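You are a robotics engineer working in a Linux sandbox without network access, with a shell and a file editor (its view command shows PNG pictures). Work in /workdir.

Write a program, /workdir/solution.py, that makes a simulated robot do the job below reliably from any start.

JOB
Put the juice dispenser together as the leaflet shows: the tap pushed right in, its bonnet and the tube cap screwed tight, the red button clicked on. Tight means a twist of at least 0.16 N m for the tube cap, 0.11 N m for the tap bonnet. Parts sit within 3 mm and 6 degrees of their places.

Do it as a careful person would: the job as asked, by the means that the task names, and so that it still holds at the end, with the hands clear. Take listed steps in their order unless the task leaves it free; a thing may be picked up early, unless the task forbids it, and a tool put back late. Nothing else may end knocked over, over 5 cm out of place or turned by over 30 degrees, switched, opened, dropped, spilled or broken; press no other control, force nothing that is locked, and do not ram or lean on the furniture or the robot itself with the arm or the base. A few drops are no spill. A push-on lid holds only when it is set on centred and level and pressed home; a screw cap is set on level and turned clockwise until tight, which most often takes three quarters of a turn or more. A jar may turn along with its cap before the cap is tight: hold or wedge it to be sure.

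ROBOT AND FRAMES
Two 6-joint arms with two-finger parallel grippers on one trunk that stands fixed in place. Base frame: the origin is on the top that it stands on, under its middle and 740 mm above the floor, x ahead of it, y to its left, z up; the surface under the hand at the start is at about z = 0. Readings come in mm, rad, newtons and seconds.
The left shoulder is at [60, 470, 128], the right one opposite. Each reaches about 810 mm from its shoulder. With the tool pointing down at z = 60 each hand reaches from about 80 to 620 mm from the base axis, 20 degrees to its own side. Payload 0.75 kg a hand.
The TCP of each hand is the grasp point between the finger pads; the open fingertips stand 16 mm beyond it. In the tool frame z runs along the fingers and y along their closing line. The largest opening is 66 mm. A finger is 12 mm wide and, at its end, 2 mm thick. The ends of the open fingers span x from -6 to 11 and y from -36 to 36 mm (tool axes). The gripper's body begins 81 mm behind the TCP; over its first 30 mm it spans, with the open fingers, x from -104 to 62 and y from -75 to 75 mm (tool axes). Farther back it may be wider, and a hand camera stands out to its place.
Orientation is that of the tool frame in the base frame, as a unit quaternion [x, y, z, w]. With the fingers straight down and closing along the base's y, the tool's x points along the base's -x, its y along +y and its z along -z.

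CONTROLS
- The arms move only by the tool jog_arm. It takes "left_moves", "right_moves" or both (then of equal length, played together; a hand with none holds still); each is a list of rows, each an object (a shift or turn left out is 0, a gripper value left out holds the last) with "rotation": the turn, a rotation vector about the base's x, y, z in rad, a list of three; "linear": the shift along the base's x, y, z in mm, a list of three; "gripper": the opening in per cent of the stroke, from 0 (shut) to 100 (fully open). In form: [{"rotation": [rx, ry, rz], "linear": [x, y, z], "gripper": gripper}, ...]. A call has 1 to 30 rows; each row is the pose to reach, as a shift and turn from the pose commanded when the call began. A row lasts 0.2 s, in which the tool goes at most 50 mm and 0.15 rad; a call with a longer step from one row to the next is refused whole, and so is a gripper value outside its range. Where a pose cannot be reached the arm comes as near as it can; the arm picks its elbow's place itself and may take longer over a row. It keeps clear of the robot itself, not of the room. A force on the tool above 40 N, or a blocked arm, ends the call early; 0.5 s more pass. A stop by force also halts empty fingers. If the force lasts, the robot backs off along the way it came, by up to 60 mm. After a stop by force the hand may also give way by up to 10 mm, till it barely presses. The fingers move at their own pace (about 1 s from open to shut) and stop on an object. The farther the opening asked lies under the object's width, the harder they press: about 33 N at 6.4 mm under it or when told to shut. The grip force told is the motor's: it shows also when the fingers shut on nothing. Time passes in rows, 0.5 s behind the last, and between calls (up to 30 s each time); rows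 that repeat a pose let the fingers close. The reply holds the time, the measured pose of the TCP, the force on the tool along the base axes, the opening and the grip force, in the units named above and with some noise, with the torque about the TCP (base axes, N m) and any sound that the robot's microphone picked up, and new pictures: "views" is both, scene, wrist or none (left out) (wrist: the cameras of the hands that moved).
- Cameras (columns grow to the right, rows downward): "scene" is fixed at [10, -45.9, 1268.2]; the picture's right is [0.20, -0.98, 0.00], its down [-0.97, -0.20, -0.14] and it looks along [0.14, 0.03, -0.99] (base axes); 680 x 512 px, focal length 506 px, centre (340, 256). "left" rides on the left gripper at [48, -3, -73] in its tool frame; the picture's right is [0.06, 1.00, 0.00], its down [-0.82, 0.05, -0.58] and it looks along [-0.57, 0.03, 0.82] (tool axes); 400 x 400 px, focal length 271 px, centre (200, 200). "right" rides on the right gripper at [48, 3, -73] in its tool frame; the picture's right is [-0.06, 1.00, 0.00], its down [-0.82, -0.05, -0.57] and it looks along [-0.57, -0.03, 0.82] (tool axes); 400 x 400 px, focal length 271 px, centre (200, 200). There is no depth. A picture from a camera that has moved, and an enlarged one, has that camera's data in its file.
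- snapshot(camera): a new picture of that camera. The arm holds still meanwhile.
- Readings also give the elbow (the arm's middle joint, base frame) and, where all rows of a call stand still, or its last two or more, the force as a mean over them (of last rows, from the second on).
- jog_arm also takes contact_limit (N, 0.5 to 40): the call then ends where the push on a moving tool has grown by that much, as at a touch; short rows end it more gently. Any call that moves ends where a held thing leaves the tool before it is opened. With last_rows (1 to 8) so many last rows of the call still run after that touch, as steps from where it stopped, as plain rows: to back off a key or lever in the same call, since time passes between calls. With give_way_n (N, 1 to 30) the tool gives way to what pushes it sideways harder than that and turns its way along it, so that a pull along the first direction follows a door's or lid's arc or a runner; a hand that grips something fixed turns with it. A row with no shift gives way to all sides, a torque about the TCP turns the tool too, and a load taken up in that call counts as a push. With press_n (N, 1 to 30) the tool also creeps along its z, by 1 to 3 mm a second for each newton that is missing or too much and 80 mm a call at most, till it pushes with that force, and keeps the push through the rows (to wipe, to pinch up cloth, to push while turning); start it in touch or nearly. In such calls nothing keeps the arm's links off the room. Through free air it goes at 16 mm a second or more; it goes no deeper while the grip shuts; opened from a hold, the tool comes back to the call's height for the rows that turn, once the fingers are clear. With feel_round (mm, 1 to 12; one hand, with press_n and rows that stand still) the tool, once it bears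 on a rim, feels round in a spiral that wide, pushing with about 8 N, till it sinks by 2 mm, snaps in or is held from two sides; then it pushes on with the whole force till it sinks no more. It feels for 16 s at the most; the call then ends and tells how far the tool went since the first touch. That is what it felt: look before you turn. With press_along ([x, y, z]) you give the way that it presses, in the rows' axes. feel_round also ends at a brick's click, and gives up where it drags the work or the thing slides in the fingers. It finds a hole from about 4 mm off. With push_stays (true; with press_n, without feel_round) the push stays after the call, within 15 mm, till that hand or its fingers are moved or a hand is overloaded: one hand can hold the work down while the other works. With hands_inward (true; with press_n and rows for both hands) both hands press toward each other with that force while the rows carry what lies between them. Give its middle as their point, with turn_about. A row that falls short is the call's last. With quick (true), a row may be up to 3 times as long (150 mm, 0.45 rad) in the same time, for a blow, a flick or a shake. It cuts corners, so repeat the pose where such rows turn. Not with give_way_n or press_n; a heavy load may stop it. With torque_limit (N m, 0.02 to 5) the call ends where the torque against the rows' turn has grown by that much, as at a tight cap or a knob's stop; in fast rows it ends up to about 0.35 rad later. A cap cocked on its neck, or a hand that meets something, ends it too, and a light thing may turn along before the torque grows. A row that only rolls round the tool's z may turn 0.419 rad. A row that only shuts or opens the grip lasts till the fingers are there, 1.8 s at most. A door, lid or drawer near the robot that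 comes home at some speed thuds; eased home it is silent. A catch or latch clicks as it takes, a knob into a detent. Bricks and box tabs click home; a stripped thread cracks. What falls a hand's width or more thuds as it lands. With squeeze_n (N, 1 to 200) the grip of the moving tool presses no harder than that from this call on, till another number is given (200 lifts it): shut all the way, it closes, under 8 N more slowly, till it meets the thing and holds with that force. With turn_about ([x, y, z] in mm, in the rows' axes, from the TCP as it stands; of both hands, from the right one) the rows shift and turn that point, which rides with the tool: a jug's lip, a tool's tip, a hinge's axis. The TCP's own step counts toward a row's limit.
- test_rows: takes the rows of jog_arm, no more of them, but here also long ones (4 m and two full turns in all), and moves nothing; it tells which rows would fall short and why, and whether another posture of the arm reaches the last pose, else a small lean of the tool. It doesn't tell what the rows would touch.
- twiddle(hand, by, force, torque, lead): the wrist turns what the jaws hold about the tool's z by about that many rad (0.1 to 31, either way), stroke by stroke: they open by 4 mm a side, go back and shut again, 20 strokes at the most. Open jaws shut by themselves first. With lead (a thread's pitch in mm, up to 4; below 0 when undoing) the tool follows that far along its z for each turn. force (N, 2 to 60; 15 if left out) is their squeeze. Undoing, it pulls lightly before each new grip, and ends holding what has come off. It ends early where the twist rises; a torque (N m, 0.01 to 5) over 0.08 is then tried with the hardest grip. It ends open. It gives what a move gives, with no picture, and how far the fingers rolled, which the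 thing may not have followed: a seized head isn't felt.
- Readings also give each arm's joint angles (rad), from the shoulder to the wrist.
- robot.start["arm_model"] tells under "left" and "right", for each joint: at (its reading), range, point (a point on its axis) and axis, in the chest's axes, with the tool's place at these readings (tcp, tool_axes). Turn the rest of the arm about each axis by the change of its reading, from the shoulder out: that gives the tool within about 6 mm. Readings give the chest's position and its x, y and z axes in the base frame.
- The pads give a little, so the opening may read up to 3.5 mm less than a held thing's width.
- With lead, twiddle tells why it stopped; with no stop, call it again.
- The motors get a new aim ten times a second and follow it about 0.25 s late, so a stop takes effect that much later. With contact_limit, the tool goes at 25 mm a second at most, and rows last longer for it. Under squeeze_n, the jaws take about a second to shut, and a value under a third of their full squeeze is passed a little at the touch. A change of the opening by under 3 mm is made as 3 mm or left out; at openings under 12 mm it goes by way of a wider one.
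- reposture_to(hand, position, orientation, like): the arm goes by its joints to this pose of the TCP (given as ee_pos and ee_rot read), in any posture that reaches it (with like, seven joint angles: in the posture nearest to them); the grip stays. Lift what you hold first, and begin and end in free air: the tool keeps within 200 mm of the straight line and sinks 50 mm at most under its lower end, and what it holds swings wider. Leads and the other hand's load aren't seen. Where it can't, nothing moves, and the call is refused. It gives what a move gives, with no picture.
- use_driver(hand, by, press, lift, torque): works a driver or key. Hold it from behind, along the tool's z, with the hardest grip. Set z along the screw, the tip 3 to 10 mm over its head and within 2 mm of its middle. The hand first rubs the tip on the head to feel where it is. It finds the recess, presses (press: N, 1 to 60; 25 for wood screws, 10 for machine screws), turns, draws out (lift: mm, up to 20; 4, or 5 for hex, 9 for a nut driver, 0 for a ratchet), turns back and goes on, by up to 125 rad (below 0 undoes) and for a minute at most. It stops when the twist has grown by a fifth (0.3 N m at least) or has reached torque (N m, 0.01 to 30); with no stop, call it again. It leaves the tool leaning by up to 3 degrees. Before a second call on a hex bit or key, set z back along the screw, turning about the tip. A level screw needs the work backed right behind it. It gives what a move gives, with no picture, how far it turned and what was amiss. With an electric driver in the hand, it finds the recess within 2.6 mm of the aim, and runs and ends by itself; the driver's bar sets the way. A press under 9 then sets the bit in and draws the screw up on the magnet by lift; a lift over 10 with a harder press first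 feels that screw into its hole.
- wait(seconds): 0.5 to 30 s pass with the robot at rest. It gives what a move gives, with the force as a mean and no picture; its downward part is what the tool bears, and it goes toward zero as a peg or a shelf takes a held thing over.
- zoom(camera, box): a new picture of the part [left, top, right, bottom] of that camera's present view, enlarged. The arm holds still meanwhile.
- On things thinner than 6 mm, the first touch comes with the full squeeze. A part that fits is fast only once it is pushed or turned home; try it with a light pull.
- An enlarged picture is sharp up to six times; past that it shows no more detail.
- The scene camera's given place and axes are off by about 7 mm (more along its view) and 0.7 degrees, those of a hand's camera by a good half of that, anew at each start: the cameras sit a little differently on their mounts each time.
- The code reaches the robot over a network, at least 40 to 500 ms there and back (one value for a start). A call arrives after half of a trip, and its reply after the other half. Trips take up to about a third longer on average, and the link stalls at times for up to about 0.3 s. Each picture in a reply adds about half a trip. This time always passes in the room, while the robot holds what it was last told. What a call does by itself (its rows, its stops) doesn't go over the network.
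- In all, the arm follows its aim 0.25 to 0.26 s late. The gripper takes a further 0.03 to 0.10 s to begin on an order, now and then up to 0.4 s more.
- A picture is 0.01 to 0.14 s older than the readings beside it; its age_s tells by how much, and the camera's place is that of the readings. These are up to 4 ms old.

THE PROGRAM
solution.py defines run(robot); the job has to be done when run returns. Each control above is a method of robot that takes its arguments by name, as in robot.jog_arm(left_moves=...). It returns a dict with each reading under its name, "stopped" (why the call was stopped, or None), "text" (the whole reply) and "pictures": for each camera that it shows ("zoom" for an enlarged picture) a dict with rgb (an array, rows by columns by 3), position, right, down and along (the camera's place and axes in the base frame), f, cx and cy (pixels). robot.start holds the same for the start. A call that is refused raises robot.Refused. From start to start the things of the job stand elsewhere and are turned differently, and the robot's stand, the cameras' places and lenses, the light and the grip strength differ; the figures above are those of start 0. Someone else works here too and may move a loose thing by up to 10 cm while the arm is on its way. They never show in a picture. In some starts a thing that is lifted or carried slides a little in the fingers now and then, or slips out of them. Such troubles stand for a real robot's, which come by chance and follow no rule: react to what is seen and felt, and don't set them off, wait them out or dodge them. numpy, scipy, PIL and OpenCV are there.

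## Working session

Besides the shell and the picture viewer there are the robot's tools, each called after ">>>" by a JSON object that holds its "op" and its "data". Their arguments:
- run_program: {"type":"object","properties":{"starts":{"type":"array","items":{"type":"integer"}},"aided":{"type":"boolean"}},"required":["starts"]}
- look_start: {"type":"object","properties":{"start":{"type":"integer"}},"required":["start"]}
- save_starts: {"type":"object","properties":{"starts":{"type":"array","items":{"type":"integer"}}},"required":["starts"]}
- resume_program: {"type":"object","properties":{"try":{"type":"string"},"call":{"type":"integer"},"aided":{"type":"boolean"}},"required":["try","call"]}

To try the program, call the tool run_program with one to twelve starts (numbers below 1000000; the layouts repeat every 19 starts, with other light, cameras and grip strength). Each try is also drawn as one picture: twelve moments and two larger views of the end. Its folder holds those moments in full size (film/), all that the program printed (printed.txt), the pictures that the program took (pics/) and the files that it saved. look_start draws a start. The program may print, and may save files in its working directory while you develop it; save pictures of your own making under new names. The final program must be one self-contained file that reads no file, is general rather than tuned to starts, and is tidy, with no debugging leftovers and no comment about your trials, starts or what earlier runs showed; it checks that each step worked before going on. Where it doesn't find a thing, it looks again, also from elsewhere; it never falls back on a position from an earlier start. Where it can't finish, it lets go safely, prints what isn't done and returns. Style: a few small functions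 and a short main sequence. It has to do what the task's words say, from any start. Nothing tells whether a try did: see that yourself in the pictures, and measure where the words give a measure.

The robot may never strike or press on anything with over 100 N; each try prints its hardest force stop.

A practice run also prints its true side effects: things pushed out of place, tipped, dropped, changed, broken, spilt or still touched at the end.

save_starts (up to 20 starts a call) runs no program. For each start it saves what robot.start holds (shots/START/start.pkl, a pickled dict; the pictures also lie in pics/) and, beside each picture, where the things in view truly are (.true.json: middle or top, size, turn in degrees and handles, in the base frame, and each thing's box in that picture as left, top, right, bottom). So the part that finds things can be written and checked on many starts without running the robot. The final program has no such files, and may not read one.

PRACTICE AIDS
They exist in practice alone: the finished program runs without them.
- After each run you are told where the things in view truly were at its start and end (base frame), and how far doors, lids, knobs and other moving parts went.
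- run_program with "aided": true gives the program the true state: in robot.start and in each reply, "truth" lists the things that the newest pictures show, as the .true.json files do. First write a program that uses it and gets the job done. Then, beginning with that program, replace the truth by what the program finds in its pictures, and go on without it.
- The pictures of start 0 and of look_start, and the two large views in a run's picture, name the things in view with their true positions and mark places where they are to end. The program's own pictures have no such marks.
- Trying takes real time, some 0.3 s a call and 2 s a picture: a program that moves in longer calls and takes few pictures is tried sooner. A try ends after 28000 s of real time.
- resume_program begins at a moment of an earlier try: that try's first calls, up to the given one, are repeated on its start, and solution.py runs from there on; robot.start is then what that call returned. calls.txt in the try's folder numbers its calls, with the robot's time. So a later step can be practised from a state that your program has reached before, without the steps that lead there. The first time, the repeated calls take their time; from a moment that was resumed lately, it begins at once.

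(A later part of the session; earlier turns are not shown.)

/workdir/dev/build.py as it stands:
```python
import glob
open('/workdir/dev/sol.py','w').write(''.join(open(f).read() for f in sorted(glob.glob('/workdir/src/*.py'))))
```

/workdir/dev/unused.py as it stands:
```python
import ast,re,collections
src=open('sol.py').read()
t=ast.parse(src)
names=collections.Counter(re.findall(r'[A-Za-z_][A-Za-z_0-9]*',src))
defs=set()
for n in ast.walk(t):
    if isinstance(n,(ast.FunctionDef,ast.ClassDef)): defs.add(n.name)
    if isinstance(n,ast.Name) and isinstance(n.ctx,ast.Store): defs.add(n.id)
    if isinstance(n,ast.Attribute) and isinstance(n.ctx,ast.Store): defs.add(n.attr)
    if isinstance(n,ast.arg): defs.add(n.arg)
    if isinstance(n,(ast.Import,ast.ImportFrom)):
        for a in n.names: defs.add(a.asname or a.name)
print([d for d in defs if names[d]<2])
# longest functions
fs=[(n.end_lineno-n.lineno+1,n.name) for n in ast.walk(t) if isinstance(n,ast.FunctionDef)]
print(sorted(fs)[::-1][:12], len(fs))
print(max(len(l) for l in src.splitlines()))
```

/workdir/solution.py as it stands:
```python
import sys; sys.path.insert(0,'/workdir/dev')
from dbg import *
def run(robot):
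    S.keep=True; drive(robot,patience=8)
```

```bash
cd /workdir; head -c 29000 src/g_steps.py
```

```text
# ---------------------------------------------------------------- fitting the parts

# Where a part ends in its parent, and how much it can shift there. The heights are counted from that place along the
# way out: where the hand looks, where the part meets the opening, how far it is slid in freely, and where it is left.
# Then the push that takes it there (with none, it drops the last bit), and the things that guide it.
Seat = namedtuple('Seat', 'parent place play looks mouth free rest force marks')
TANK_PLAY = adjoint(shift(y=TAP_OUT)) @ spread(1.5, 0.5, 0.003, 0.05) @ adjoint(shift(y=TAP_OUT)).T
SNUG = spread(1, 1, 0.015, 0.01)
SEATS = {
    'pan': Seat('stand', shift(0, -122.1, 6), SNUG, (36, 18), 6, 1, 0, 0, ['stand']),
    'grid': Seat('pan', shift(z=4), SNUG, (43, 25), 13, 5, 0, 0, ['stand']),
    'block': Seat('stand', shift(z=112), SNUG, (53, 35), 23, 0, 0, 3, ['stand']),
    'tank': Seat('stand', shift(z=135), spread(1.2, 0.3, 0.002, 0.04), (36,), 12, 0, 0, 3, ['stand']),
    'tap': Seat('tank', shift(0, -TAP_OUT, SPIGOT_HEIGHT), TANK_PLAY + SNUG, (50, 33), 21, 10, 0, 4, ['stand', 'tank']),
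    'plunger': Seat('tap', shift(z=-6.3), spread(1, 0.7, 0.04, 0.01), (55, 42), 29.3, 0, 0, 2, ['tap']),
    'bonnet': Seat('tap', shift(z=11), SNUG, (58, 42), 20, 12.4, 6, 5, ['tap', 'plunger']),
    'button': Seat('tap', shift(z=32), SNUG, (37, 21), 12, 4, 0, 32, ['tap', 'plunger']),
    'tube': Seat('tank', shift(z=4), spread(1, 1.5, 0.02, 0.01), (132, 60, 28), 17, 0, 0, 3, ['stand', 'tank']),
    'cap': Seat('tube', shift(z=108), SNUG, (40, 24), 12, 6, 6, 4, ['tube']),
    'lid': Seat('tank', shift(z=112), SNUG, (45, 25), 8, 0, 0, 8, ['stand', 'tank']),
}
LEVEL = {'tank': 0.03, 'pan': 0.06, 'lid': 0.04}
ON_TAP = ('plunger', 'bonnet', 'button')
DITHER = [0.9 * np.sqrt(k) * np.array([np.cos(2.4 * k), np.sin(2.4 * k)]) for k in range(9)]


def seat_of(cell, thing):
    """The pose in which the part belongs, and the way out of it."""
    seat = SEATS[thing.name]
    pose = cell.things[seat.parent].pose
    if thing.name != 'tap':
        return pose @ seat.place, pose[:3, Z]
    if thing.base:
        # A fitted tap shows better than the clear tank how that is turned.
        x, y, _ = apply(inv(pose), thing.pose[:3, 3])
        pose = pose @ turn(Z, np.arctan2(x, -y))
    return pose @ seat.place, -pose[:3, Y]


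def nearest_turn(thing, pose):
    return min(pose @ thing.handle.turns, key=lambda turned: apart(turned, thing.pose)[1])


def expect_seated(cell, thing, doubt=0):
    pose = nearest_turn(thing, seat_of(cell, thing)[0])
    if thing.name == 'tank':
        pose = pose @ turn(Z, heading(inv(pose) @ thing.pose) / 2)
    cell.expect(thing, pose, SEATS[thing.name].play + spread(doubt, doubt, 0, 0))


def misfit(cell, thing, height):
    """How far a part is beside its seat and above the given height, and by what angles it is tilted and askew."""
    pose, out = seat_of(cell, thing)
    offset, tilt = thing.pose[:3, 3] - pose[:3, 3], np.arccos(min(thing.pose[:3, Z] @ pose[:3, Z], 1))
    askew = tilt if thing.round else apart(thing.pose, nearest_turn(thing, pose))[1]
    return norm(np.cross(offset, out)), offset @ out - height, tilt, askew


def look_at_seat(cell, arm, thing, afresh):
    """Measures the things that guide a part, which may have shifted, and the part if it is held."""
    seat = SEATS[thing.name]
    view = cell.hand_view(arm, seat_of(cell, thing)[0][:3, 3] + 25 * UP, 2 if thing.name in ON_TAP else 1)
    if arm.held:
        check_hold(cell, view, arm)
    seen = []
    for mark in (cell.things[name] for name in seat.marks):
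        if afresh and mark.name in SEATS:
            expect_seated(cell, mark, 1)
        seen.append(cell.sight(view, mark))
    return view if seen[0] or seen[-1] else None


def clear_look(cell, arm, tool):
    """The tool pose beside the given one from which the camera sees most of what is around the held part's seat."""
    (seat, out), target, lens = seat_of(cell, arm.held), cell.things[SEATS[arm.held.name].parent], arm.lens
    ways = np.outer(np.cos(circle(8)), seat[:3, X]) + np.outer(np.sin(circle(8)), np.cross(out, seat[:3, X]))
    steps = np.concatenate([0 * ways[:1]] + [r * ways for r in (12, 24, 36, 52)])
    poses = np.array([shift(*step) @ tool for step in steps])
    cost, shown = effort(cell, arm, poses, [], arm.gap, load=arm.load), []
    for pose in poses:
        into = inv(pose @ cell.survey.mount(lens.stance))
        lens.blockers = [(other.model, into @ (pose @ arm.grip if other is arm.held else other.pose))
                         for other in cell.known(but=[target]) if other is arm.held or other.base]
        points = apply(target.pose, lens.project(target.model, into @ target.pose)[0])
        shown.append(np.sum(1 / (1 + (norm(points - seat[:3, 3], axis=1) / 50) ** 4)))
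    return poses[np.argmin(0.2 * cost + norm(steps, axis=1) / 150 - np.array(shown) / max(*shown, 1))]


def tool_over(cell, arm, spin, height, aside=(0, 0)):
    """The tool pose that holds the part at this height over its seat; a part for the stem is kept in line with it."""
    thing = arm.held
    pose, out = seat_of(cell, thing)
    if 'plunger' in SEATS[thing.name].marks:
        stem = apply(inv(pose) @ cell.things['plunger'].pose, 50 * UP)
        pose = pose @ shift(*stem[:2] * np.clip((height - 8) / 6, thing.name == 'button', 1))
    tool = shift(*height * out) @ pose @ spin @ inv(arm.grip)
    across = tool[:3, Y] - out * (tool[:3, Y] @ out)
    return shift(*aside[0] * np.cross(across, out) + aside[1] * across) @ tool


def enter(cell, arm, spin, aside):
    """Feels the held part into its opening, and pushes it home or centres it there; tells whether it went."""
    seat = SEATS[arm.held.name]
    out = seat_of(cell, arm.held)[1]
    arm.glide(tool_over(cell, arm, spin, seat.looks[-1]))
    arm.glide(tool_over(cell, arm, spin, seat.mouth + 8, aside), 5)
    arm.settle(tool_over(cell, arm, spin, seat.mouth + 3, aside), 0.45 + np.abs(out))
    drag = max(arm.force @ out, 2)
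    for height in max(seat.mouth - 7.5, seat.free), seat.free:
        goal = tool_over(cell, arm, spin, height, aside)
        arm.slide(goal, -out)
        arm.push(goal, -out, drag + 4, -2.5, PLAY)
        if -arm.error(goal)[:3] @ out > 3.5:
            return False
    if not seat.force:
        arm.settle(tool_over(cell, arm, spin, seat.free), (0.7, 0.7, 1))
        return True
    goal = tool_over(cell, arm, spin, seat.rest, aside)
    arm.push(goal, -out, min(seat.force + max(arm.force @ out, 0), 35), 6)
    return -arm.error(goal)[:3] @ out < 3 and (cell.snapped or arm.held.name != 'button')


def measure(cell, arm, thing, covariance, doubt=0):
    """Measures a part and the things that guide it from several sides; tells whether it showed."""
    marks, pose = [cell.things[name] for name in SEATS[thing.name].marks if name != 'plunger'], thing.pose
    for mark in marks:
        if mark.name in SEATS:
            expect_seated(cell, mark, doubt)
        elif thing.name == 'tap':
            cell.expect(mark, mark.pose, on_table(mark.pose, 4, 0.03))
    cell.expect(thing, pose, covariance)
    return inspect(cell, arm, marks + [thing])


def line_up(cell, arm, spin, heights):
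    """Measures how the held part stands to its seat from these heights; tells whether both showed."""
    thing, seen = arm.held, False
    if thing.name in WATCHED:
        arm.glide(tool_over(cell, arm, spin, heights[-1]), 8)
        seen = measure(cell, arm.other, thing, spread(4, 4, 0.03, 0.04), 3)
        if seen:
            arm.grip = inv(arm.pose) @ thing.pose
        return seen
    for k, height in enumerate(heights):
        if height < SEATS[thing.name].looks[0]:
            arm.glide(tool_over(cell, arm, spin, height), 8)
            arm.glide(clear_look(cell, arm, tool_over(cell, arm, spin, height)))
        seen |= bool(look_at_seat(cell, arm, thing, k == 0))
    return seen


def check_swing(cell, arm, grasp, spin):
    """Makes sure that a part which has swung in the fingers can still be brought to its seat."""
    thing = arm.held
    goal, offsets = approach(cell, thing)
    if apart(inv(grasp), arm.grip)[1] > 0.2:
        if np.isinf(effort(cell, arm, goal[None] @ spin @ inv(arm.grip), offsets[:1], opening(thing, 4), [thing])[0]):
            raise Trouble(f'the {thing.name} has swung too far in the fingers')


def insert(cell, arm, grasp, spin):
    """Brings the held part to its seat by sight, trying a little to each side if it does not go in."""
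    thing = arm.held
    seat = SEATS[thing.name]
    check_swing(cell, arm, grasp, spin)
    above = tool_over(cell, arm, spin, seat.looks[0])
    cell.travel(arm, above if thing.name in WATCHED else clear_look(cell, arm, above))
    arm.way_out = seat_of(cell, thing)[1]
    if thing.name == 'tap':
        check_hold(cell, cell.hand_view(arm), arm)
    for attempt, aside in enumerate(DITHER):
        if not line_up(cell, arm, spin, seat.looks[-1:] if attempt else seat.looks):
            raise Trouble(f'the {thing.name} does not show at its place')
        check_swing(cell, arm, grasp, spin)
        if enter(cell, arm, spin, aside):
            return
        arm.relax()
    arm.glide(tool_over(cell, arm, spin, seat.looks[0]), 8)
    raise Trouble(f'the {thing.name} does not go in')


def is_seated(cell, arm, thing, height):
    """Looks whether the part sits at this height over its seat."""
    seat = SEATS[thing.name]
    seen, thing.base = measure(cell, arm, thing, seat.play + spread(1.5, 1.7, 0.025, 0.02)), cell.things[seat.parent]
    seated = seen and (np.abs(misfit(cell, thing, height - 1.5)) < (7, 4, LEVEL.get(thing.name, 0.1), 0.1)).all()
    if not (seen if thing.name == 'tap' else seated):
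        thing.base = None
    return seated


def brace(cell, arm, busy):
    """Holds the tank down at the back of its rim, with shut fingers, clear of the other arm's postures."""
    slants = np.radians(np.arange(-50, 51, 10))
    poses = cell.things['tank'].pose @ np.array(
        [turn(Z, side) @ shift(0, 63.5, 120) @ turn(Z, slant) @ turn(X, PI / 2 + 0.36) @ turn(Z, roll) @ shift(x, 0, 8)
         for side in np.radians([45, -45, 55, -55]) for roll, x in ((PI / 2, 11.3), (-PI / 2, -15.7)) for slant in slants])
    cost = effort(cell, arm, shift(z=14) @ poses, [25 * UP], 0) + 0.5 * np.tile(np.abs(slants), 8)
    ok = np.isfinite(cost)
    room = np.min([arm.room_beside(joints_for(arm.side, poses[ok]), q) for q in busy], axis=0, initial=np.inf)
    cost[ok] += np.where(room > 0, 0.05 * np.maximum(40 - room, 0), np.inf)
    if np.isinf(cost.min()):
        raise Trouble(f'the {arm.name} arm cannot hold the tank down')
    pose = poses[cost.argmin()]
    cell.travel(arm, shift(z=35) @ pose, 0)
    arm.glide(shift(z=14) @ pose)
    arm.settle(shift(z=12) @ pose, (2, 2, 2))
    arm.glide(shift(z=6) @ pose, 3)
    arm.push(pose, -UP, max(arm.force[Z], 0) + 18, 12)


def withdraw(cell, arm):
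    """Lifts the hand off whatever it touches and parks the arm."""
    if np.abs(arm.joints - REST).max() > 0.1:
        arm.relax()
        clear = shift(*30 * arm.way_out) @ arm.pose
        if cell.clearance(arm, arm.joints, load=arm.load) < 8 and slack(joints_for(arm.side, clear)) > -0.1:
            arm.glide(clear)
        cell.travel(arm, REST)


def approach(cell, thing):
    """The pose that the hand takes a part to, and the offsets from it that it comes by."""
    (goal, out), seat = seat_of(cell, thing), SEATS[thing.name]
    return shift(*out * (0 if seat.force else seat.free - 1)) @ goal, np.outer([seat.looks[-1], seat.looks[0]], out)


def fit(cell, thing):
    """Fetches a part, sets it in its place and checks it."""
    seat = SEATS[thing.name]
    if misfit(cell, thing, 0)[0] < 12 and is_seated(cell, nearest_arm(cell, thing), thing, seat.rest):
        return
    _, arm, grasp, spin = fetch(cell, thing, *approach(cell, thing), [cell.right] if thing.name in ON_TAP else cell.arms)
    if thing.name in ON_TAP:
        tools = [tool_over(cell, arm, spin, height) for height in (0, *seat.looks)]
        brace(cell, arm.other, joints_for(arm.side, np.array(tools)))
    insert(cell, arm, grasp, spin)
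    if thing.name == 'tap':
        arm.way_out = -arm.pose[:3, Z]
    release(cell, arm, 31, tool_over(cell, arm, spin, 0) if thing.name == 'tap' else None)
    withdraw(cell, arm.other)
    if not is_seated(cell, arm, thing, seat.rest):
        raise Trouble(f'the {thing.name} does not sit in its place')


# ---------------------------------------------------------------- bringing the stand within reach

# Where the left hand reaches tap and tube from straight above, with the stand's front toward the robot or away from it.
WORKPLACES = shift(252, 61) @ turn(Z, -PI / 2), shift(195, 60) @ turn(Z, PI / 2)
RING_PINCHES = np.concatenate([turn(Z, side) @ shift(y=69) @ half @ from_above(143, TILTS[:7])
                               for side in np.radians(np.arange(-150, 151, 15)) for half in turns(2)])
# The point of the stand about which its friction on the table acts, and how far that friction is spread.
FOOT_CENTRE, FOOT_RADIUS = np.array([0, -30, 0]), 90


def workplace(cell):
    return min(WORKPLACES, key=lambda pose: apart(pose, cell.things['stand'].pose)[1])


def clear_the_way(cell, stand):
    """Moves loose parts out of the path along which the stand is to be drawn."""
    path = [(stand.model[:1], pose) for pose in between(stand.pose, workplace(cell), 30, 0.1)]
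    for thing in cell.known():
        if thing.handle and not thing.base:
            points = apply(thing.pose, SURFACE[thing.name]) * (1, 1, 0)
            if min(distance(model, pose, points).min() for model, pose in path) < 25:
                move_aside(cell, thing, path)


def drag(cell, arm, stand, goal):
    """Draws the stand by its ring toward the goal, pinching where it will turn as it should."""
    pinches = stand.pose @ RING_PINCHES
    moves = (goal @ RING_PINCHES - pinches)[:, :3, 3] * (1, 1, 0)
    levers = (pinches[:, :3, 3] - apply(stand.pose, FOOT_CENTRE)) * (1, 1, 0)
    yaws = np.cross(levers, moves)[:, Z] / (FOOT_RADIUS ** 2 + (levers ** 2).sum(1))
    cost = 10 * np.abs(yaws - to_vector(goal @ inv(stand.pose))[5]) + np.arccos(-pinches[:, Z, Z].clip(-1, 1))
    cost += effort(cell, arm, pinches, [40 * UP], 26, [stand])
    cost += effort(cell, arm, goal @ RING_PINCHES, [40 * UP], 26, [stand])
    if np.isinf(cost.min()):
        raise Trouble('the stand is out of reach')
    pinch, move, yaw = RING_PINCHES[cost.argmin()], moves[cost.argmin()], yaws[cost.argmin()]
    cell.travel(arm, shift(z=40) @ stand.pose @ pinch, 26)
    spot(cell, arm, stand)
    arm.glide(shift(z=5) @ stand.pose @ pinch)
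    arm.settle(stand.pose @ pinch, (1.5, 1.5, 1))
    start = arm.pose
    arm.set_gap(0)
    for share in np.linspace(0, 1, int(norm(move) / 20) + 2)[1:]:
        arm.push(nudged(start, share * np.r_[move, 0, 0, yaw]), move / norm(move), 33, 0)
    arm.relax()
    drawn = arm.pose @ inv(start) @ stand.pose
    cell.put(stand, shift(*drawn[:2, 3], stand.pose[Z, 3]) @ turn(Z, heading(drawn)))
    arm.set_gap(26)
    arm.glide(shift(z=45) @ arm.pose)
    next(views_of(cell, arm, apply(stand.pose, np.array([0, -30, 80])), (260, 340), 1), None)
    spot(cell, arm, stand, 0.2)


def bring_near(cell, stand):
    """Draws the stand, a short way at a time, to where the screw caps can be turned."""
    clear_the_way(cell, stand)
    for _ in range(25):
        goal = workplace(cell)
        length, angle = apart(stand.pose, goal)
        if length < 10 and angle < 0.15:
            return withdraw(cell, cell.left)
        drag(cell, cell.left, stand, between(stand.pose, goal, 80, 0.4)[0])
    raise Trouble('the stand does not come within reach')


def fit_in_stand(cell, thing):
    """Fits a part where the stand is, if an arm can; else draws the stand near and takes the tank out of the way."""
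    stand, tank = cell.things['stand'], cell.things['tank']
    if misfit(cell, thing, 0)[0] > 30 and best_carry(cell, thing, thing.pose, *approach(cell, thing)).cost > 5:
        bring_near(cell, stand)
        goal, offsets = approach(cell, thing)
        if apart(tank.pose, goal)[0] < 230 and np.isinf(best_carry(cell, thing, thing.pose, goal, offsets).cost):
            move_aside(cell, tank, [([Tube(130, 0, 10)], goal)])
    fit(cell, thing)


# ---------------------------------------------------------------- screwing

def free_rolls(cell, arm, foot, gap):
    """The longest run of postures, in clockwise order, in which the upright hand can be around a cap with its foot there."""
    tank = cell.things['tank']
    out = (foot - tank.pose[:3, 3]) * (1, 1, 0)
    # The tank has play in the stand, so its rim may be nearer to the tap than it was seen.
    nearer = foot - out * (1 - TAP_OUT / max(norm(out), TAP_OUT))
    q = np.tile([joints_for(arm.side, shift(*place) @ from_above(9, [0], 0)[0]) for place in (foot, nearer)], (113, 1, 1))
    q[..., 5] = -arm.side * np.linspace(-2.8, 2.8, len(q))[:, None]
    near = [other for other in cell.known() if norm(other.pose[:2, 3] - foot[:2]) < 10 and other is not tank]
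    free = (slack(q[:, 0]) > -0.1) & (cell.clearance(arm, q, gap, near).min(1) > 3.5)
    runs = np.split(np.arange(len(q)), np.flatnonzero(np.diff(free)) + 1)
    run = max(runs, key=lambda run: free[run].sum() - 0.02 * abs(run.mean() - len(q) / 2))
    if free[run].sum() < 8:
        raise Trouble('there is no room to turn the hand')
    return q[run, 0]


def straddle(cell, arm, thing):
    """Brings the open, upright fingers around a fitted part; returns the postures through which they can turn it."""
    rolls = free_rolls(cell, arm, thing.pose[:3, 3], opening(thing, 9))
    for offset in (0, 18 * arm.side, 36), (0, 0, 22):
        cell.travel(arm, shift(*offset) @ chain(arm.side, rolls[len(rolls) // 2])[-1], opening(thing, 12))
        view = look_at_seat(cell, arm, thing, True) or cell.hand_view(arm)
        cell.expect(thing, thing.pose, spread(2, 2, 0.02, 0.01))
        if not cell.sight(view, thing):
            raise Trouble(f'the {thing.name} does not show')
        rolls = free_rolls(cell, arm, thing.pose[:3, 3], opening(thing, 9))
    tool = chain(arm.side, rolls[len(rolls) // 2])[-1]
    arm.settle(shift(z=20) @ tool, (1, 1, 3))
    arm.glide(shift(z=3) @ tool, 5)
    return rolls


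def regrip(cell, arm, thing, tool):
    """Opens the fingers around the thing, takes them to the tool pose and shuts them."""
    arm.relax()
    arm.set_gap(opening(thing, 9))
    arm.follow([joints_for(arm.side, tool)])
    arm.settle(tool, (0.8, 0.8, 1))
    arm.set_gap(0)
    if abs(arm.gap + 1.5 - thing.handle.width) > 4:
        raise Trouble(f'the fingers miss the {thing.name}')


def leave(cell, arm, thing, dip):
    """Lets go of a screwed part, with a dip that frees a finger caught in its flutes, and checks that it is right down."""
    tool = arm.pose
    arm.relax()
    arm.set_gap(opening(thing, 12))
    arm.glide(shift(z=-dip) @ tool, 6)
    arm.glide(shift(z=25) @ tool, 8)
    expect_seated(cell, thing)
    if not is_seated(cell, arm, thing, 0):
        raise Trouble(f'the {thing.name} is not right down')


def tighten(arm, tool, span, torque, force=None):
    """Turns the gripped part clockwise from the tool pose by up to the span; tells whether it took the torque."""
    turned, twists = 0.0, [0, 0]
    while turned < span - 0.02:
        step = min(0.07 if twists[-1] > 0.08 or force else 0.22, span - turned)
        arm.bear(tool @ turn(Z, turned), tool @ turn(Z, turned + step), force)
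        turned += step
        twists.append(arm.twist())
        if np.mean(twists[-3:]) > torque or twists[-1] > torque + 0.08:
            return True
    return False


def screw_bonnet(cell, bonnet):
    arm = cell.left
    rolls = straddle(cell, arm, bonnet)
    tool, span = chain(arm.side, rolls[0])[-1], abs(rolls[-1, 5] - rolls[0, 5])
    left = max(misfit(cell, bonnet, 0)[1], 0)
    for turned in np.arange(0, 10 * PI, span):
        regrip(cell, arm, bonnet, shift(z=-min(turned / PI, left)) @ tool)
        if tighten(arm, shift(z=-min(turned / PI, left)) @ tool, span, 0.175):
            return leave(cell, arm, bonnet, 2)
    raise Trouble('the bonnet does not come tight')


def wedge(cell, arm, cap, tool):
    """Leans the tube till its foot jams in the socket and turns the cap on; tells whether it came tight."""
    foot = cell.things['tube'].pose[:3, 3]
    inward = SHOULDER[arm.side] - foot
    pivot = shift(*foot) @ turn(Z, np.arctan2(inward[Y], inward[X])) @ shift(x=20)
    leans = pivot @ turn(Y, np.radians([0, 0, 0, 0, 3, 6, 8, 10, 11, 12, 13])) @ inv(pivot) @ tool
    regrip(cell, arm, cap, tool)
    for last, pose in zip(leans, leans[1:]):
        arm.bear(last, pose, 12)
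    tight = tighten(arm, leans[-1], 1.1, 0.235, 12)
    arm.relax()
    leans = leans[:2:-1] @ turn(Z, to_vector(inv(leans[-1]) @ arm.pose)[5])
    for last, pose in zip(leans, leans[1:]):
        arm.bear(last, pose, 8)
    return tight


def right_tube(cell, tube):
    """Looks whether the fitted tube has tipped against the tank's rim, and stands it up again if so."""
    arm, cap, foot = cell.left, cell.things['cap'], seat_of(cell, tube)[0]
    top = cap if norm(cap.pose[:2, 3] - foot[:2, 3]) < 50 else tube
    uprights = foot @ turns(24) @ (SEATS['cap'].place if top is cap else np.eye(4))
    leans = foot @ turns(24) @ shift(x=17) @ turn(Y, 0.35 if top is cap else 0.39) @ shift(x=-20) @ inv(foot) @ uprights[0]
    for view in views_of(cell, arm, apply(foot, 120 * UP), (190, 230), 1):
        guesses = [cell.survey.preview(view.stance, pose) for pose in (*leans, uprights[0])]
        k = np.argmax([cell.match(view, top, guess, doubt + spread(3, 2, 0.03, 0.01)).score for guess, doubt in guesses])
        if k < len(leans):
            tube.pose, top.pose, top.handle = leans[k] @ inv(uprights[0]) @ foot, leans[k], HANDLES[top.name]
            grasps = np.concatenate([half @ top.handle.grasps for half in turns(2)])
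            cost = sum(effort(cell, arm, pose @ grasps, LIFT, opening(top, 10), [tube, top]) + (pose @ grasps)[:, Z, Z]
                       for pose in (leans[k], uprights[k]))
            seize(cell, arm, top, grasps[cost.argmin()])
            arm.glide(shift(z=2) @ uprights[k] @ inv(arm.grip), 5)
            arm.push(uprights[k] @ inv(arm.grip), -UP, 8, 6)
            release(cell, arm, 31)
            tube.pose, top.pose, tube.base = foot, uprights[0], cell.things['tank']


def screw_cap(cell, cap):
    """Runs the cap down while pressing the tube against its socket, and then tightens it with the tube wedged."""
    arm = cell.left
    rolls = straddle(cell, arm, cap)
    left, span = max(misfit(cell, cap, 0)[1], 0), abs(rolls[-1, 5] - rolls[0, 5])
    for turned in np.arange(0, 4.6 * PI, span):
        tool = shift(z=-min(1.5 * turned / PI, left)) @ chain(arm.side, rolls[0])[-1]
        regrip(cell, arm, cap, tool)
        poses = tool @ turn(Z, np.r_[0, 0, np.arange(0, span, 0.4)])
        for last, pose in zip(poses, poses[1:]):
            arm.bear(last, pose, 13)
            if arm.twist() > 0.2:
                break
    tool = shift(z=-left) @ chain(arm.side, rolls[np.abs(rolls[:, 5] - 0.4 * arm.side).argmin()])[-1]
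    if not any(wedge(cell, arm, cap, tool) for _ in range(10)):
        raise Trouble('the cap does not come tight')
    leave(cell, arm, cap, 10)


# ---------------------------------------------------------------- the tap

def push_home(cell, tap):
    """Takes the fitted tap from above, pushes it right in and swings the tank to the middle of its notch."""
    arm, stand = cell.left, cell.things['stand']

    def tool():
        rolls = free_rolls(cell, arm, apply(tap.pose, 11 * UP), 46)
        return chain(arm.side, rolls[len(rolls) // 2])[-1]

    cell.travel(arm, shift(z=50) @ tool(), 46)
    cell.sight(cell.hand_view(arm, tap.pose[:3, 3], 2), tap)
    arm.settle(shift(z=40) @ tool(), (1.5, 1.5, 6))
    arm.glide(shift(z=4) @ tool(), 6)
    arm.settle(tool(), (1, 1, 1.5))
    arm.set_gap(0)
    out, aside = seat_of(cell, tap)[1], apply(inv(stand.pose), tap.pose[:3, 3])[X]
    middle = shift(*-aside * stand.pose[:3, X]) @ tool() @ turn(Z, aside / TAP_OUT)
    arm.push(middle, -out, max(arm.force @ out, 3) + 8, 20)
    arm.relax()
    # The tap comes out easily, so the hand must not move outward any more.
    arm.settle(shift(*-(arm.error(middle)[:3] @ out + 0.5) * out) @ middle, (1, 1, 3))
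    arm.relax()
    arm.set_gap(46)
    arm.glide(shift(z=45) @ arm.pose)
    cell.put(tap.base, stand.pose @ SEATS['tank'].place)
    cell.put(tap, tap.base.pose @ SEATS['tap'].place)


def fit_tap(cell, tap):
    """Fits the tap; one that already sticks in its spigot only needs pushing home."""
    if not tap.base:
        return fit(cell, tap)
    square_up(cell, tap)


def square_up(cell, tap):
    """Works the tap till it is seen to be right in and in the middle of the stand's front."""
    for _ in range(5):
        seated = is_seated(cell, cell.left, tap, 0)
        if not tap.base:
            raise Trouble('the tap does not show in its spigot')
        aside = apply(inv(cell.things['stand'].pose), tap.pose[:3, 3])[X]
        if seated and abs(aside) < 2.2 and misfit(cell, tap, 0)[1] < 1.8:
            return
        push_home(cell, tap)
    raise Trouble('the tap does not stay right in and straight')


def check_tap(cell, tap):
    """Squares up the finished tap, which the screwing may have drawn out or swung aside."""
    tap.model = WHOLE_TAP
    for name in ON_TAP:
        cell.things[name].pose = cell.things[name].base = None
    cell.put(tap, cell.things['stand'].pose @ SEATS['tank'].place @ SEATS['tap'].place)
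    square_up(cell, tap)
```

```bash
cd /workdir; tail -c +29001 src/g_steps.py; cat src/h_main.py
```

```text
# ---------------------------------------------------------------- the job

def free_hands(cell):
    """Lays down what the hands still hold and parks the arms."""
    for arm in sorted(cell.arms, key=lambda arm: not arm.held):
        arm.relax()
        if not arm.grips:
            arm.held = None
            arm.set_gap(arm.gap + 12)
        withdraw(cell, arm)
    for arm in cell.arms:
        if arm.held:
            lay_by(cell, arm)


def recover(cell):
    """Frees the hands after a mishap and finds the stand, the thing last handled and the tall loose things again."""
    free_hands(cell)
    stand, focus = cell.things['stand'], cell.focus
    cell.expect(stand, stand.pose, on_table(stand.pose, 10, 0.2))
    views = views_of(cell, nearest_arm(cell, stand), apply(stand.pose, np.array([0, -30, 80])), (300, 400), 2)
    if not sum(cell.sight(view, stand) for view in views):
        find(cell, stand)
    park(cell)
    if cell.things['tube'].base and focus.name != 'lid':
        right_tube(cell, cell.things['tube'])
        park(cell)
    for thing in cell.known(but=[stand]):
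        if thing is focus or thing.name in ('tank', 'tube') and not thing.base:
            locate(cell, thing)
            park(cell)


def persist(cell, action, thing):
    """Does a step and parks the arms, starting over when it goes wrong."""
    cell.focus = thing
    for attempt in range(8):
        try:
            if attempt:
                recover(cell)
            action(cell, thing)
            return park(cell)
        except Trouble as trouble:
            print(f'{thing.name}: {trouble}')
    raise Trouble(f'too much goes wrong with the {thing.name}')


def park(cell):
    for arm in cell.arms:
        withdraw(cell, arm)


STEPS = [('fit the drip pan', fit_in_stand, 'pan'), ('fit the drip grid', fit_in_stand, 'grid'),
         ('fit the cooling block', fit_in_stand, 'block'), ('bring the stand within reach', bring_near, 'stand'),
         ('fit the tank', fit, 'tank'), ('push the tap in', fit_tap, 'tap'), ('fit the plunger', fit, 'plunger'),
         ('set the bonnet on', fit, 'bonnet'), ('screw the bonnet tight', screw_bonnet, 'bonnet'),
         ('click the button on', fit, 'button'), ('fit the ice tube', fit, 'tube'),
         ('set the cap on', fit, 'cap'), ('screw the cap tight', screw_cap, 'cap'),
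         ('square the tap up', check_tap, 'tap'), ('put the lid on', fit, 'lid')]


def let_go(cell):
    """Frees the hands; what cannot be laid on a free spot is lowered onto whatever is below it."""
    with suppress(Trouble):
        free_hands(cell)
    for arm in cell.arms:
        with suppress(Trouble):
            if arm.held:
                arm.push(shift(z=-arm.pose[Z, 3]) @ arm.pose, -UP, 14, 0)
                release(cell, arm, 50)


def run(robot):
    cell, to_do = Cell(robot), list(STEPS)
    try:
        look_around(cell)
        while to_do:
            _, action, name = to_do[0]
            persist(cell, action, cell.things[name])
            to_do.pop(0)
    except Trouble as trouble:
        let_go(cell)
        print(f'Stopped: {trouble}. Not done:', ', '.join(step[0] for step in to_do))
```

```bash
cd /workdir/dev; export PYTHONPATH=.:$PYTHONPATH; python3 build.py; python3 unused.py; cat dbg.py; cat rv.py; (time timeout 500 python3 rv.py 102 tube) 2>&1 | tail -30
```

```text
[]
[(32, 'route'), (27, 'drag'), (27, '__init__'), (25, 'push_home'), (23, 'look_around'), (22, 'search'), (21, 'viewpoints'), (21, 'solve'), (21, 'clearance'), (20, 'enter'), (19, 'sight_held'), (19, 'right_tube')] 190
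139
import sys,pickle,time,os,traceback; sys.path.insert(0,'/workdir/dev')
import numpy as np, cv2, sol
from sol import *
np.set_printoptions(precision=1,suppress=True,linewidth=220)
NAMES={'dispenser stand':'stand','drip pan':'pan','drip grid':'grid','cooling block':'block','juice tank':'tank','tap body':'tap','valve plunger':'plunger','ice tube':'tube','tank lid':'lid','tap bonnet':'bonnet','tap button':'button','tube cap':'cap','tap holder':'holder','leaflet':'leaflet'}
class S: keep=False; calls=0; n=0; truth={}; log=None; t0=time.time(); cell=None; quiet=0; depth=0; t=0; step=0; last=''
def log(*a):
    if S.log is None: S.log=open('log.txt','a')
    print(*a,file=S.log,flush=True)
def tpose(t):
    n=NAMES[t['name']]; M=shift(*t['centre'])@turn(Z,np.radians(t['yaw']))
    if n=='tap': return M@(turn(Z,-PI/2)@turn(Y,PI/2) if t['tilt']>45 else np.eye(4))@shift(0,-22,4.3)
    M[2,3]=t['foot_top_z'][0] if t['tilt']<1 else t['centre'][2]-t['size'][2]/2
    return M@shift(y={'stand':44.3,'tank':11.3}.get(n,0))
def note(reply):
    for t in reply.get('truth') or []:
        if t['name'] in NAMES: S.truth[NAMES[t['name']]]=t
def vec(M):
    v=to_vector(M); return np.r_[v[:3],np.degrees(v[3:])]
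def overlay(view,model,pose,text='',scale=1.5):
    im=cv2.resize(((view.rgb/255.)**.7*255).astype(np.uint8),None,fx=scale,fy=scale,interpolation=cv2.INTER_CUBIC)
    own,pts,uv,n,_=view.project(model,pose,5)
    for u,v in (uv+.5)*scale-.5: cv2.circle(im,(int(round(u*8)),int(round(v*8))),7,(0,255,0),-1,cv2.LINE_AA,3)
    cv2.putText(im,text,(3,16),0,.55,(255,0,255),1,cv2.LINE_AA); return im
def dump(im,name=''):
    os.makedirs('fit',exist_ok=True); cv2.imwrite('fit/%03d_%s.jpg'%(S.n,name),im[...,::-1],[1,85]); S.n+=1
def wrap(cls,name,after):
    f=getattr(cls,name)
    def g(*a,**k):
        r=f(*a,**k)
        try: after(r,*a,**k)
        except Exception: log('HookError',traceback.format_exc()[-300:])
        return r
    setattr(cls,name,g)
def on_call(r,cell,control,**k):
    S.calls+=1; note(r); S.cell=cell; S.t=r.get('time_s',S.t)
    extra=' / '.join(l for l in r['text'].split('\n') if l.strip() and not l.startswith(('left_','right_','chest','time_s','truth','pictures')) and 'joints allow a turn' not in l and not l.startswith('stops so far'))
    if control in('snapshot','zoom'): log('   . #%d'%S.calls,control,k['camera']); return
    arms=[a for a in cell.arms if a.name+'_moves' in k or k.get('hand')==a.name] or cell.arms
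    for a in arms:
        rows=k.get(a.name+'_moves',[])
        log('   . #%d t%.0f'%(S.calls,S.t),control[:4],a.name[0],len(rows),'g%.0f'%(rows[0]['gripper']*.66) if rows and 'gripper' in rows[0] else '',a.pose[:3,3],'F',a.force.round(),'M',a.moment.tolist(),'gap',a.gap,'lead %.0f'%apart(a.command,a.reading)[0],{x:y for x,y in k.items() if 'moves' not in x} or '')
    if r.get('stopped') or extra: log('  !! #%d'%S.calls,'STOP:',r.get('stopped'),'|',extra[:400])
def report(kind,ok,cell,view,thing,fit,guess):
    W=cell.survey.camera(view.stance)[0]@fit.pose; e=''
    if thing.name in S.truth:
        Tp=tpose(S.truth[thing.name]); e='vs truth %s'%(vec(inv(Tp)@W) if not thing.round else np.r_[W[:3,3]-Tp[:3,3],np.degrees(W[:2,2]),S.truth[thing.name]['tilt']])
    log('  fit %d %s %s %s %s score %.2f n %d sur %.1f moved'%(S.n,kind,'ok' if ok else 'FAIL','lr'[view.stance.side<0],thing.name,fit.score,fit.count,getattr(fit,'surprise',-1)),vec(inv(guess)@fit.pose),e)
    if S.keep:
        os.makedirs('fit',exist_ok=True); pickle.dump(dict(name=thing.name,rgb=view.rgb,f=view.f,centre=view.centre,mask=view.mask.astype(bool),blockers=[(next((n for n in MODELS if MODELS[n] is m),'tap'),p) for m,p in view.blockers],guess=guess,cov=S.fits[0][2],pose=fit.pose,camera=cell.survey.camera(view.stance)[0],truth=S.truth.get(thing.name),held=kind=='held'),open('fit/p%03d_%s.pkl'%(S.n,thing.name),'wb'))
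    dump(overlay(view,thing.model,fit.pose,'%d %s %s %.2f'%(S.n,kind,thing.name,fit.score),1.5),thing.name)
def trace(mod,name):
    f=getattr(mod,name)
    def g(*a,**k):
        log('%s> %s'%('-'*S.depth,name),*[x.name for x in a if hasattr(x,'name')],'#%d t%.0f real %.0f'%(S.calls,S.t,time.time()-S.t0)); S.depth+=1
        try: r=f(*a,**k)
        except Trouble as e:
            if S.last is not e: log('XXXX',name,'raised:',e,[fr.name for fr in traceback.extract_tb(e.__traceback__) if fr.name!='g'][:8]); S.last=e
            raise
        finally: S.depth-=1
        if isinstance(r,(bool,np.bool_)): log('%s< %s'%('-'*S.depth,name),r)
        return r
    setattr(mod,name,g)
def truth(cell,*names):
    for n in names:
        if n in S.truth:
            t=S.truth[n]; par=SEATS[n].parent if n in SEATS else None
            log('  TRUTH',n,t['centre'],'yaw',t['yaw'],'tilt',t['tilt'],t['foot_top_z'],'in seat',vec(inv(tpose(S.truth[par])@SEATS[n].place)@tpose(t)) if par in S.truth else '')
def checkpoint(cell,name):
    robot,cell.robot=cell.robot,None
    for a in cell.arms: a.lens.maps=None; a.lens.blockers=[]
    pickle.dump((cell,S.calls,S.truth),open(name+'.pkl','wb')); cell.robot=robot
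    log('CHECKPOINT',name,'call',S.calls)
def restore(robot,path):
    cell,S.calls,S.truth=pickle.load(open('/workdir/runs/'+path+'.pkl','rb')); cell.robot=robot; S.cell=cell
    for t in cell.things.values():
        new=Thing(t.name); new.__dict__.update({k:v for k,v in t.__dict__.items() if k not in('model','handle')}); t.__dict__.update(new.__dict__)
    return cell
def install():
    wrap(Cell,'call',on_call); S.fits=[]
    wrap(Cell,'match',lambda fit,cell,view,thing,guess,cov: S.fits.append((fit,guess,cov)))
    sight,held=Cell.sight,Cell.sight_held
    wrap(Arm,'follow',lambda r,a,path,*x,**k: log('   . follow err',(chain(a.side,np.array(path[-1]))[-1]-a.pose)[:3,3],'bias',a.bias))
    st=Arm.settle
    def settle(a,goal,*x):
        n=S.calls; st(a,goal,*x); log('   . settle',S.calls-n,a.error(goal)*(1,1,1,57.3,57.3,57.3))
    Arm.settle=settle
    def s1(cell,view,thing,*a,**k):
        S.fits=[]; ok=sight(cell,view,thing,*a,**k)
        if S.fits: report('rest',ok,cell,view,thing,*S.fits[-1][:2])
        return ok
    def s2(cell,view,arm,*a,**k):
        S.fits=[]; ok=held(cell,view,arm,*a,**k)
        if S.fits: report('held',ok,cell,view,arm.held,min(S.fits,key=lambda f:np.abs(cell.survey.mount(view.stance)@f[0].pose-arm.grip).max() if ok else -f[0].merit())[0],S.fits[0][1]); log('        ',[round(float(f[0].merit()),2) for f in S.fits])
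        return ok
    Cell.sight,Cell.sight_held=s1,s2
    def on_line(r,cell,arm,*a):
        t=arm.held; par=SEATS[t.name].parent
        if t.name in WATCHED and t.name in S.truth:
            tip=shift(y=55*(t.name=='tap')); log('  line_up',t.name,vec(inv(cell.things[par].pose@SEATS[t.name].place@tip)@t.pose@tip),'true',vec(inv(tpose(S.truth[par])@SEATS[t.name].place@tip)@tpose(S.truth[t.name])@tip))
    wrap(sol,'line_up',on_line)
    def on_search(r,cell,views,things,*a):
        for t in things:
            if t.pose is None: log('  search',t.name,'MISSING'); continue
            e=t.pose[:3,3]-tpose(S.truth[t.name])[:3,3] if t.name in S.truth else ''
            log('  search',t.name,t.pose[:3,3],'yaw %.0f'%np.degrees(heading(t.pose)),'err',e)
    wrap(sol,'search',on_search)
    wrap(sol,'is_seated',lambda r,cell,arm,thing,h: (log('  misfit',np.array(sol.misfit(cell,thing,h))*(1,1,57.3,57.3)),truth(cell,thing.name)))
    for n in S.TRACE.split():
        if hasattr(sol,n): trace(sol,n)
S.TRACE='look_around station_views search find calibrate pick release put_down move move_aside fetch enter insert is_seated lay_by brace withdraw drag straddle regrip leave tighten wedge recover fit push_home let_go right_tube'
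def drive(robot,resume=None,stop=99,patience=2):
    rec=sol.recover; S.troubles=0
    def recover(cell):
        S.troubles+=1
        if S.troubles>patience: raise Trouble('x')
        rec(cell)
    sol.recover=recover
    install(); note(robot.start); first=getattr(S,"first",0)
    if resume:
        cell=restore(robot,resume); first=int(resume.split('ck')[-1]); sol.Cell=lambda r: setattr(sol,'Cell',Cell) or cell
        if first>=0: sol.look_around=lambda c: None
    def stepper(k,text,action):
        def act(cell,thing):
            if S.step<=k and S.depth==0: checkpoint(cell,'ck%d'%k); S.step=k+1
            log('=== STEP',k,text,'#%d t%.0f real %.0f'%(S.calls,S.t,time.time()-S.t0))
            return action(cell,thing)
        return act
    sol.STEPS=[(t,stepper(k,t,a),n) for k,(t,a,n) in enumerate(sol.STEPS)][first:stop]
    try: sol.run(robot)
    except Exception: log(traceback.format_exc()); print('CRASH',traceback.format_exc()[-300:]); return
    if S.cell: checkpoint(S.cell,'ck%d'%min(stop,first+len(sol.STEPS)))
    log('END #%d t%.0f real %.0f'%(S.calls,S.t,time.time()-S.t0))
def peek(cell,tag,*names):
    note(cell.robot.snapshot(camera='scene')); S.calls+=1; log('  PEEK',tag); truth(cell,*names)
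def drop_once(name,aside=(3,4)):
    ch=sol.check_hold; done=[]
    def check_hold(cell,view,arm):
        if arm.held.name==name and not done:
            done.append(1); h=arm.held; arm.glide(shift(*aside,-10)@arm.pose); arm.set_gap(arm.gap+10); arm.glide(shift(z=20)@arm.pose); arm.set_gap(0); view=cell.hand_view(arm); log('DROPPED'); truth(cell,name)
        return ch(cell,view,arm)
    sol.check_hold=check_hold
def more_wedges(n):
    w=sol.wedge
    def wedge(cell,arm,cap,tool):
        for k in range(n):
            r=w(cell,arm,cap,tool); cell.hand_view(arm); log('WEDGE',r,arm.pose[:3,3]); truth(cell,'tube','cap')
            if not r: break
        return r
    sol.wedge=wedge
def topple_once(name):
    ch=sol.check_hold; done=[]
    def check_hold(cell,view,arm):
        if arm.held.name==name and not done:
            done.append(1)
            for a in .45,-.45:
                g=arm.pose@turn(Y,a)
                if slack(joints_for(arm.side,g))>0 and cell.clearance(arm,joints_for(arm.side,g),load=arm.load)>5: arm.glide(g); break
            arm.set_gap(arm.gap+20); arm.glide(shift(z=20)@arm.pose); arm.set_gap(0); view=cell.hand_view(arm); log('DROPPED'); peek(cell,'',name)
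        return ch(cell,view,arm)
    sol.check_hold=check_hold
def fresh(robot):
    st=dict(robot.start); st['pictures']={n:robot.snapshot(camera=n)['pictures'][n] for n in('left','right')}
    w=robot.wait(seconds=0.5); st.update({k:v for k,v in w.items() if k.startswith(('left_','right_'))})
    robot.start.update(st); return Cell(robot)
def take_over(robot,first,done,lifted,stop=99,patience=6):
    fresh(robot); la=sol.look_around
    def look_around(c):
        looks=dict(sol.LOOKS)
        for n in done+list(lifted): del sol.LOOKS[n]
        la(c); sol.LOOKS.clear(); sol.LOOKS.update(looks)
        for n in done:
            t=c.things[n]; t.pose=seat_of(c,t)[0]; expect_seated(c,t); t.base=c.things[SEATS[n].parent]
        for n,at in lifted.items():
            t=c.things[n]; t.disturbed=True; t.pose=shift(*at); checkpoint(c,'lost_ck%d'%first); sol.find(c,t)
    sol.look_around=look_around; S.first=first
    drive(robot,stop=stop,patience=patience)
import json,glob,types
from dbg import *
def views_from(run,cell,lo,hi):
    out=[]
    for f in sorted(glob.glob('/workdir/runs/%s/pics/*.json'%run)):
        n,side=f.split('/')[-1][:-5].split('_')[:2]
        if not lo<=int(n)<=hi or side not in('left','right'): continue
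        arm=getattr(cell,side); p=json.load(open(f)); p['rgb']=cv2.imread(f[:-4]+'png')[...,::-1]
        u,_,v=np.linalg.svd(np.c_[p['right'],p['down'],p['along']]); cam=shift(*p['position']); cam[:3,:3]=u@v
        a=types.SimpleNamespace(side=arm.side,reading=cam@inv(arm.lens.stance.mount)); a.q=joints_for(arm.side,a.reading)
        view=View(p,a); mount=cell.survey.mount(view.stance); view.jaws=between_fingers(66),inv(mount)
        for s in -1,1:
            c=apply(inv(mount),finger_corners(66,s,1.2))
            for x,y in zip(c[:8],c[1:]): view.cover(np.r_[x,y])
        out.append(view)
    return out
if __name__=='__main__':
    for d in sorted(glob.glob('/workdir/runs/%s*/ck0.pkl'%sys.argv[1])):
        run=d.split('/')[-2]; cell=restore(None,run+'/ck0'); views=views_from(run,cell,1,200)[:12]; t=cell.things[sys.argv[2]]; old=t.pose; t0=time.time()
        res=[]; sp=sol.support
        def sup(c,v,th,pose):
            r=sp(c,v,th,pose); res.append('%.2f%s'%(r[0],'U' if pose[2,2]>.5 else 'D' if pose[2,2]<-.5 else 'L')); return r
        sol.support=sup; search(cell,views,[t]); sol.support=sp
        print(run,t.pose is not None and (t.pose-old)[:3,3],*res,'%.0fs'%(time.time()-t0),flush=True)
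102_start247 [-0.2 -0.1 -0. ] 0.87U 0.22U 0.22U 0.15U 0.16U 0.18U 0.63D 0.06D 3s
102_start249 [-0.1 -0.8  0. ] 0.99U 0.26U 0.31U 0.32U 0.29U 0.18U 0.58D 0.07D 2s
102_start252 [-0.1 -0.2 -0.1] 0.89U 0.23U 0.16U 0.16U 0.09U 0.13U 0.33D 0.21D 3s
102_start253 [-0.1 -0.2 -0. ] 0.89U 0.27U 0.26U 0.17U 0.16U 0.39U 0.39D 0.12D 2s
102_start254 [-0.1  0.3  0. ] 0.93U 0.19U 0.26U 0.18U 0.15U 0.17U 0.26D 0.05D 2s
102_start255 [ 0.  -0.1  0. ] 0.99U 0.28U 0.30U 0.15U 0.25U 0.24U 0.34D 0.07D 3s
102_start256 [-0.1  0.  -0. ] 1.05U 0.40U 0.23U 0.20U 0.27U 0.24U 0.38D 0.10D 2s
102_start257 [-0.  -0.1  0. ] 0.80U 0.17U 0.15U 0.18U 0.26U 0.00U 0.46D 0.06D 3s
102_start258 [-0.1 -0.2 -0. ] 0.67U 0.23U 0.24U 0.32U 0.21U 0.25U 0.23D 0.07D 3s
102_start262 [-0.   0.1 -0. ] 0.89U 0.00U 0.00U 0.15U 0.00U 0.11U 0.41D 0.00D 2s
102_start263 [ 0.3 -0.6 -0.1] 1.04U 0.41U 0.39U 0.27U 0.32U 0.27U 0.29D 0.12D 2s
102_start265 [-0.1 -0.6  0. ] 1.01U 0.33U 0.29U 0.27U 0.19U 0.22U 0.36D 0.16D 2s

real	0m34.239s
user	0m33.395s
sys	0m0.556s
```

```bash
cd /workdir; cp dev/sol.py solution.py; cp dev/sol.py dev/v103.py; python3 -c "import solution; print('ok')"
```

```text
ok
```

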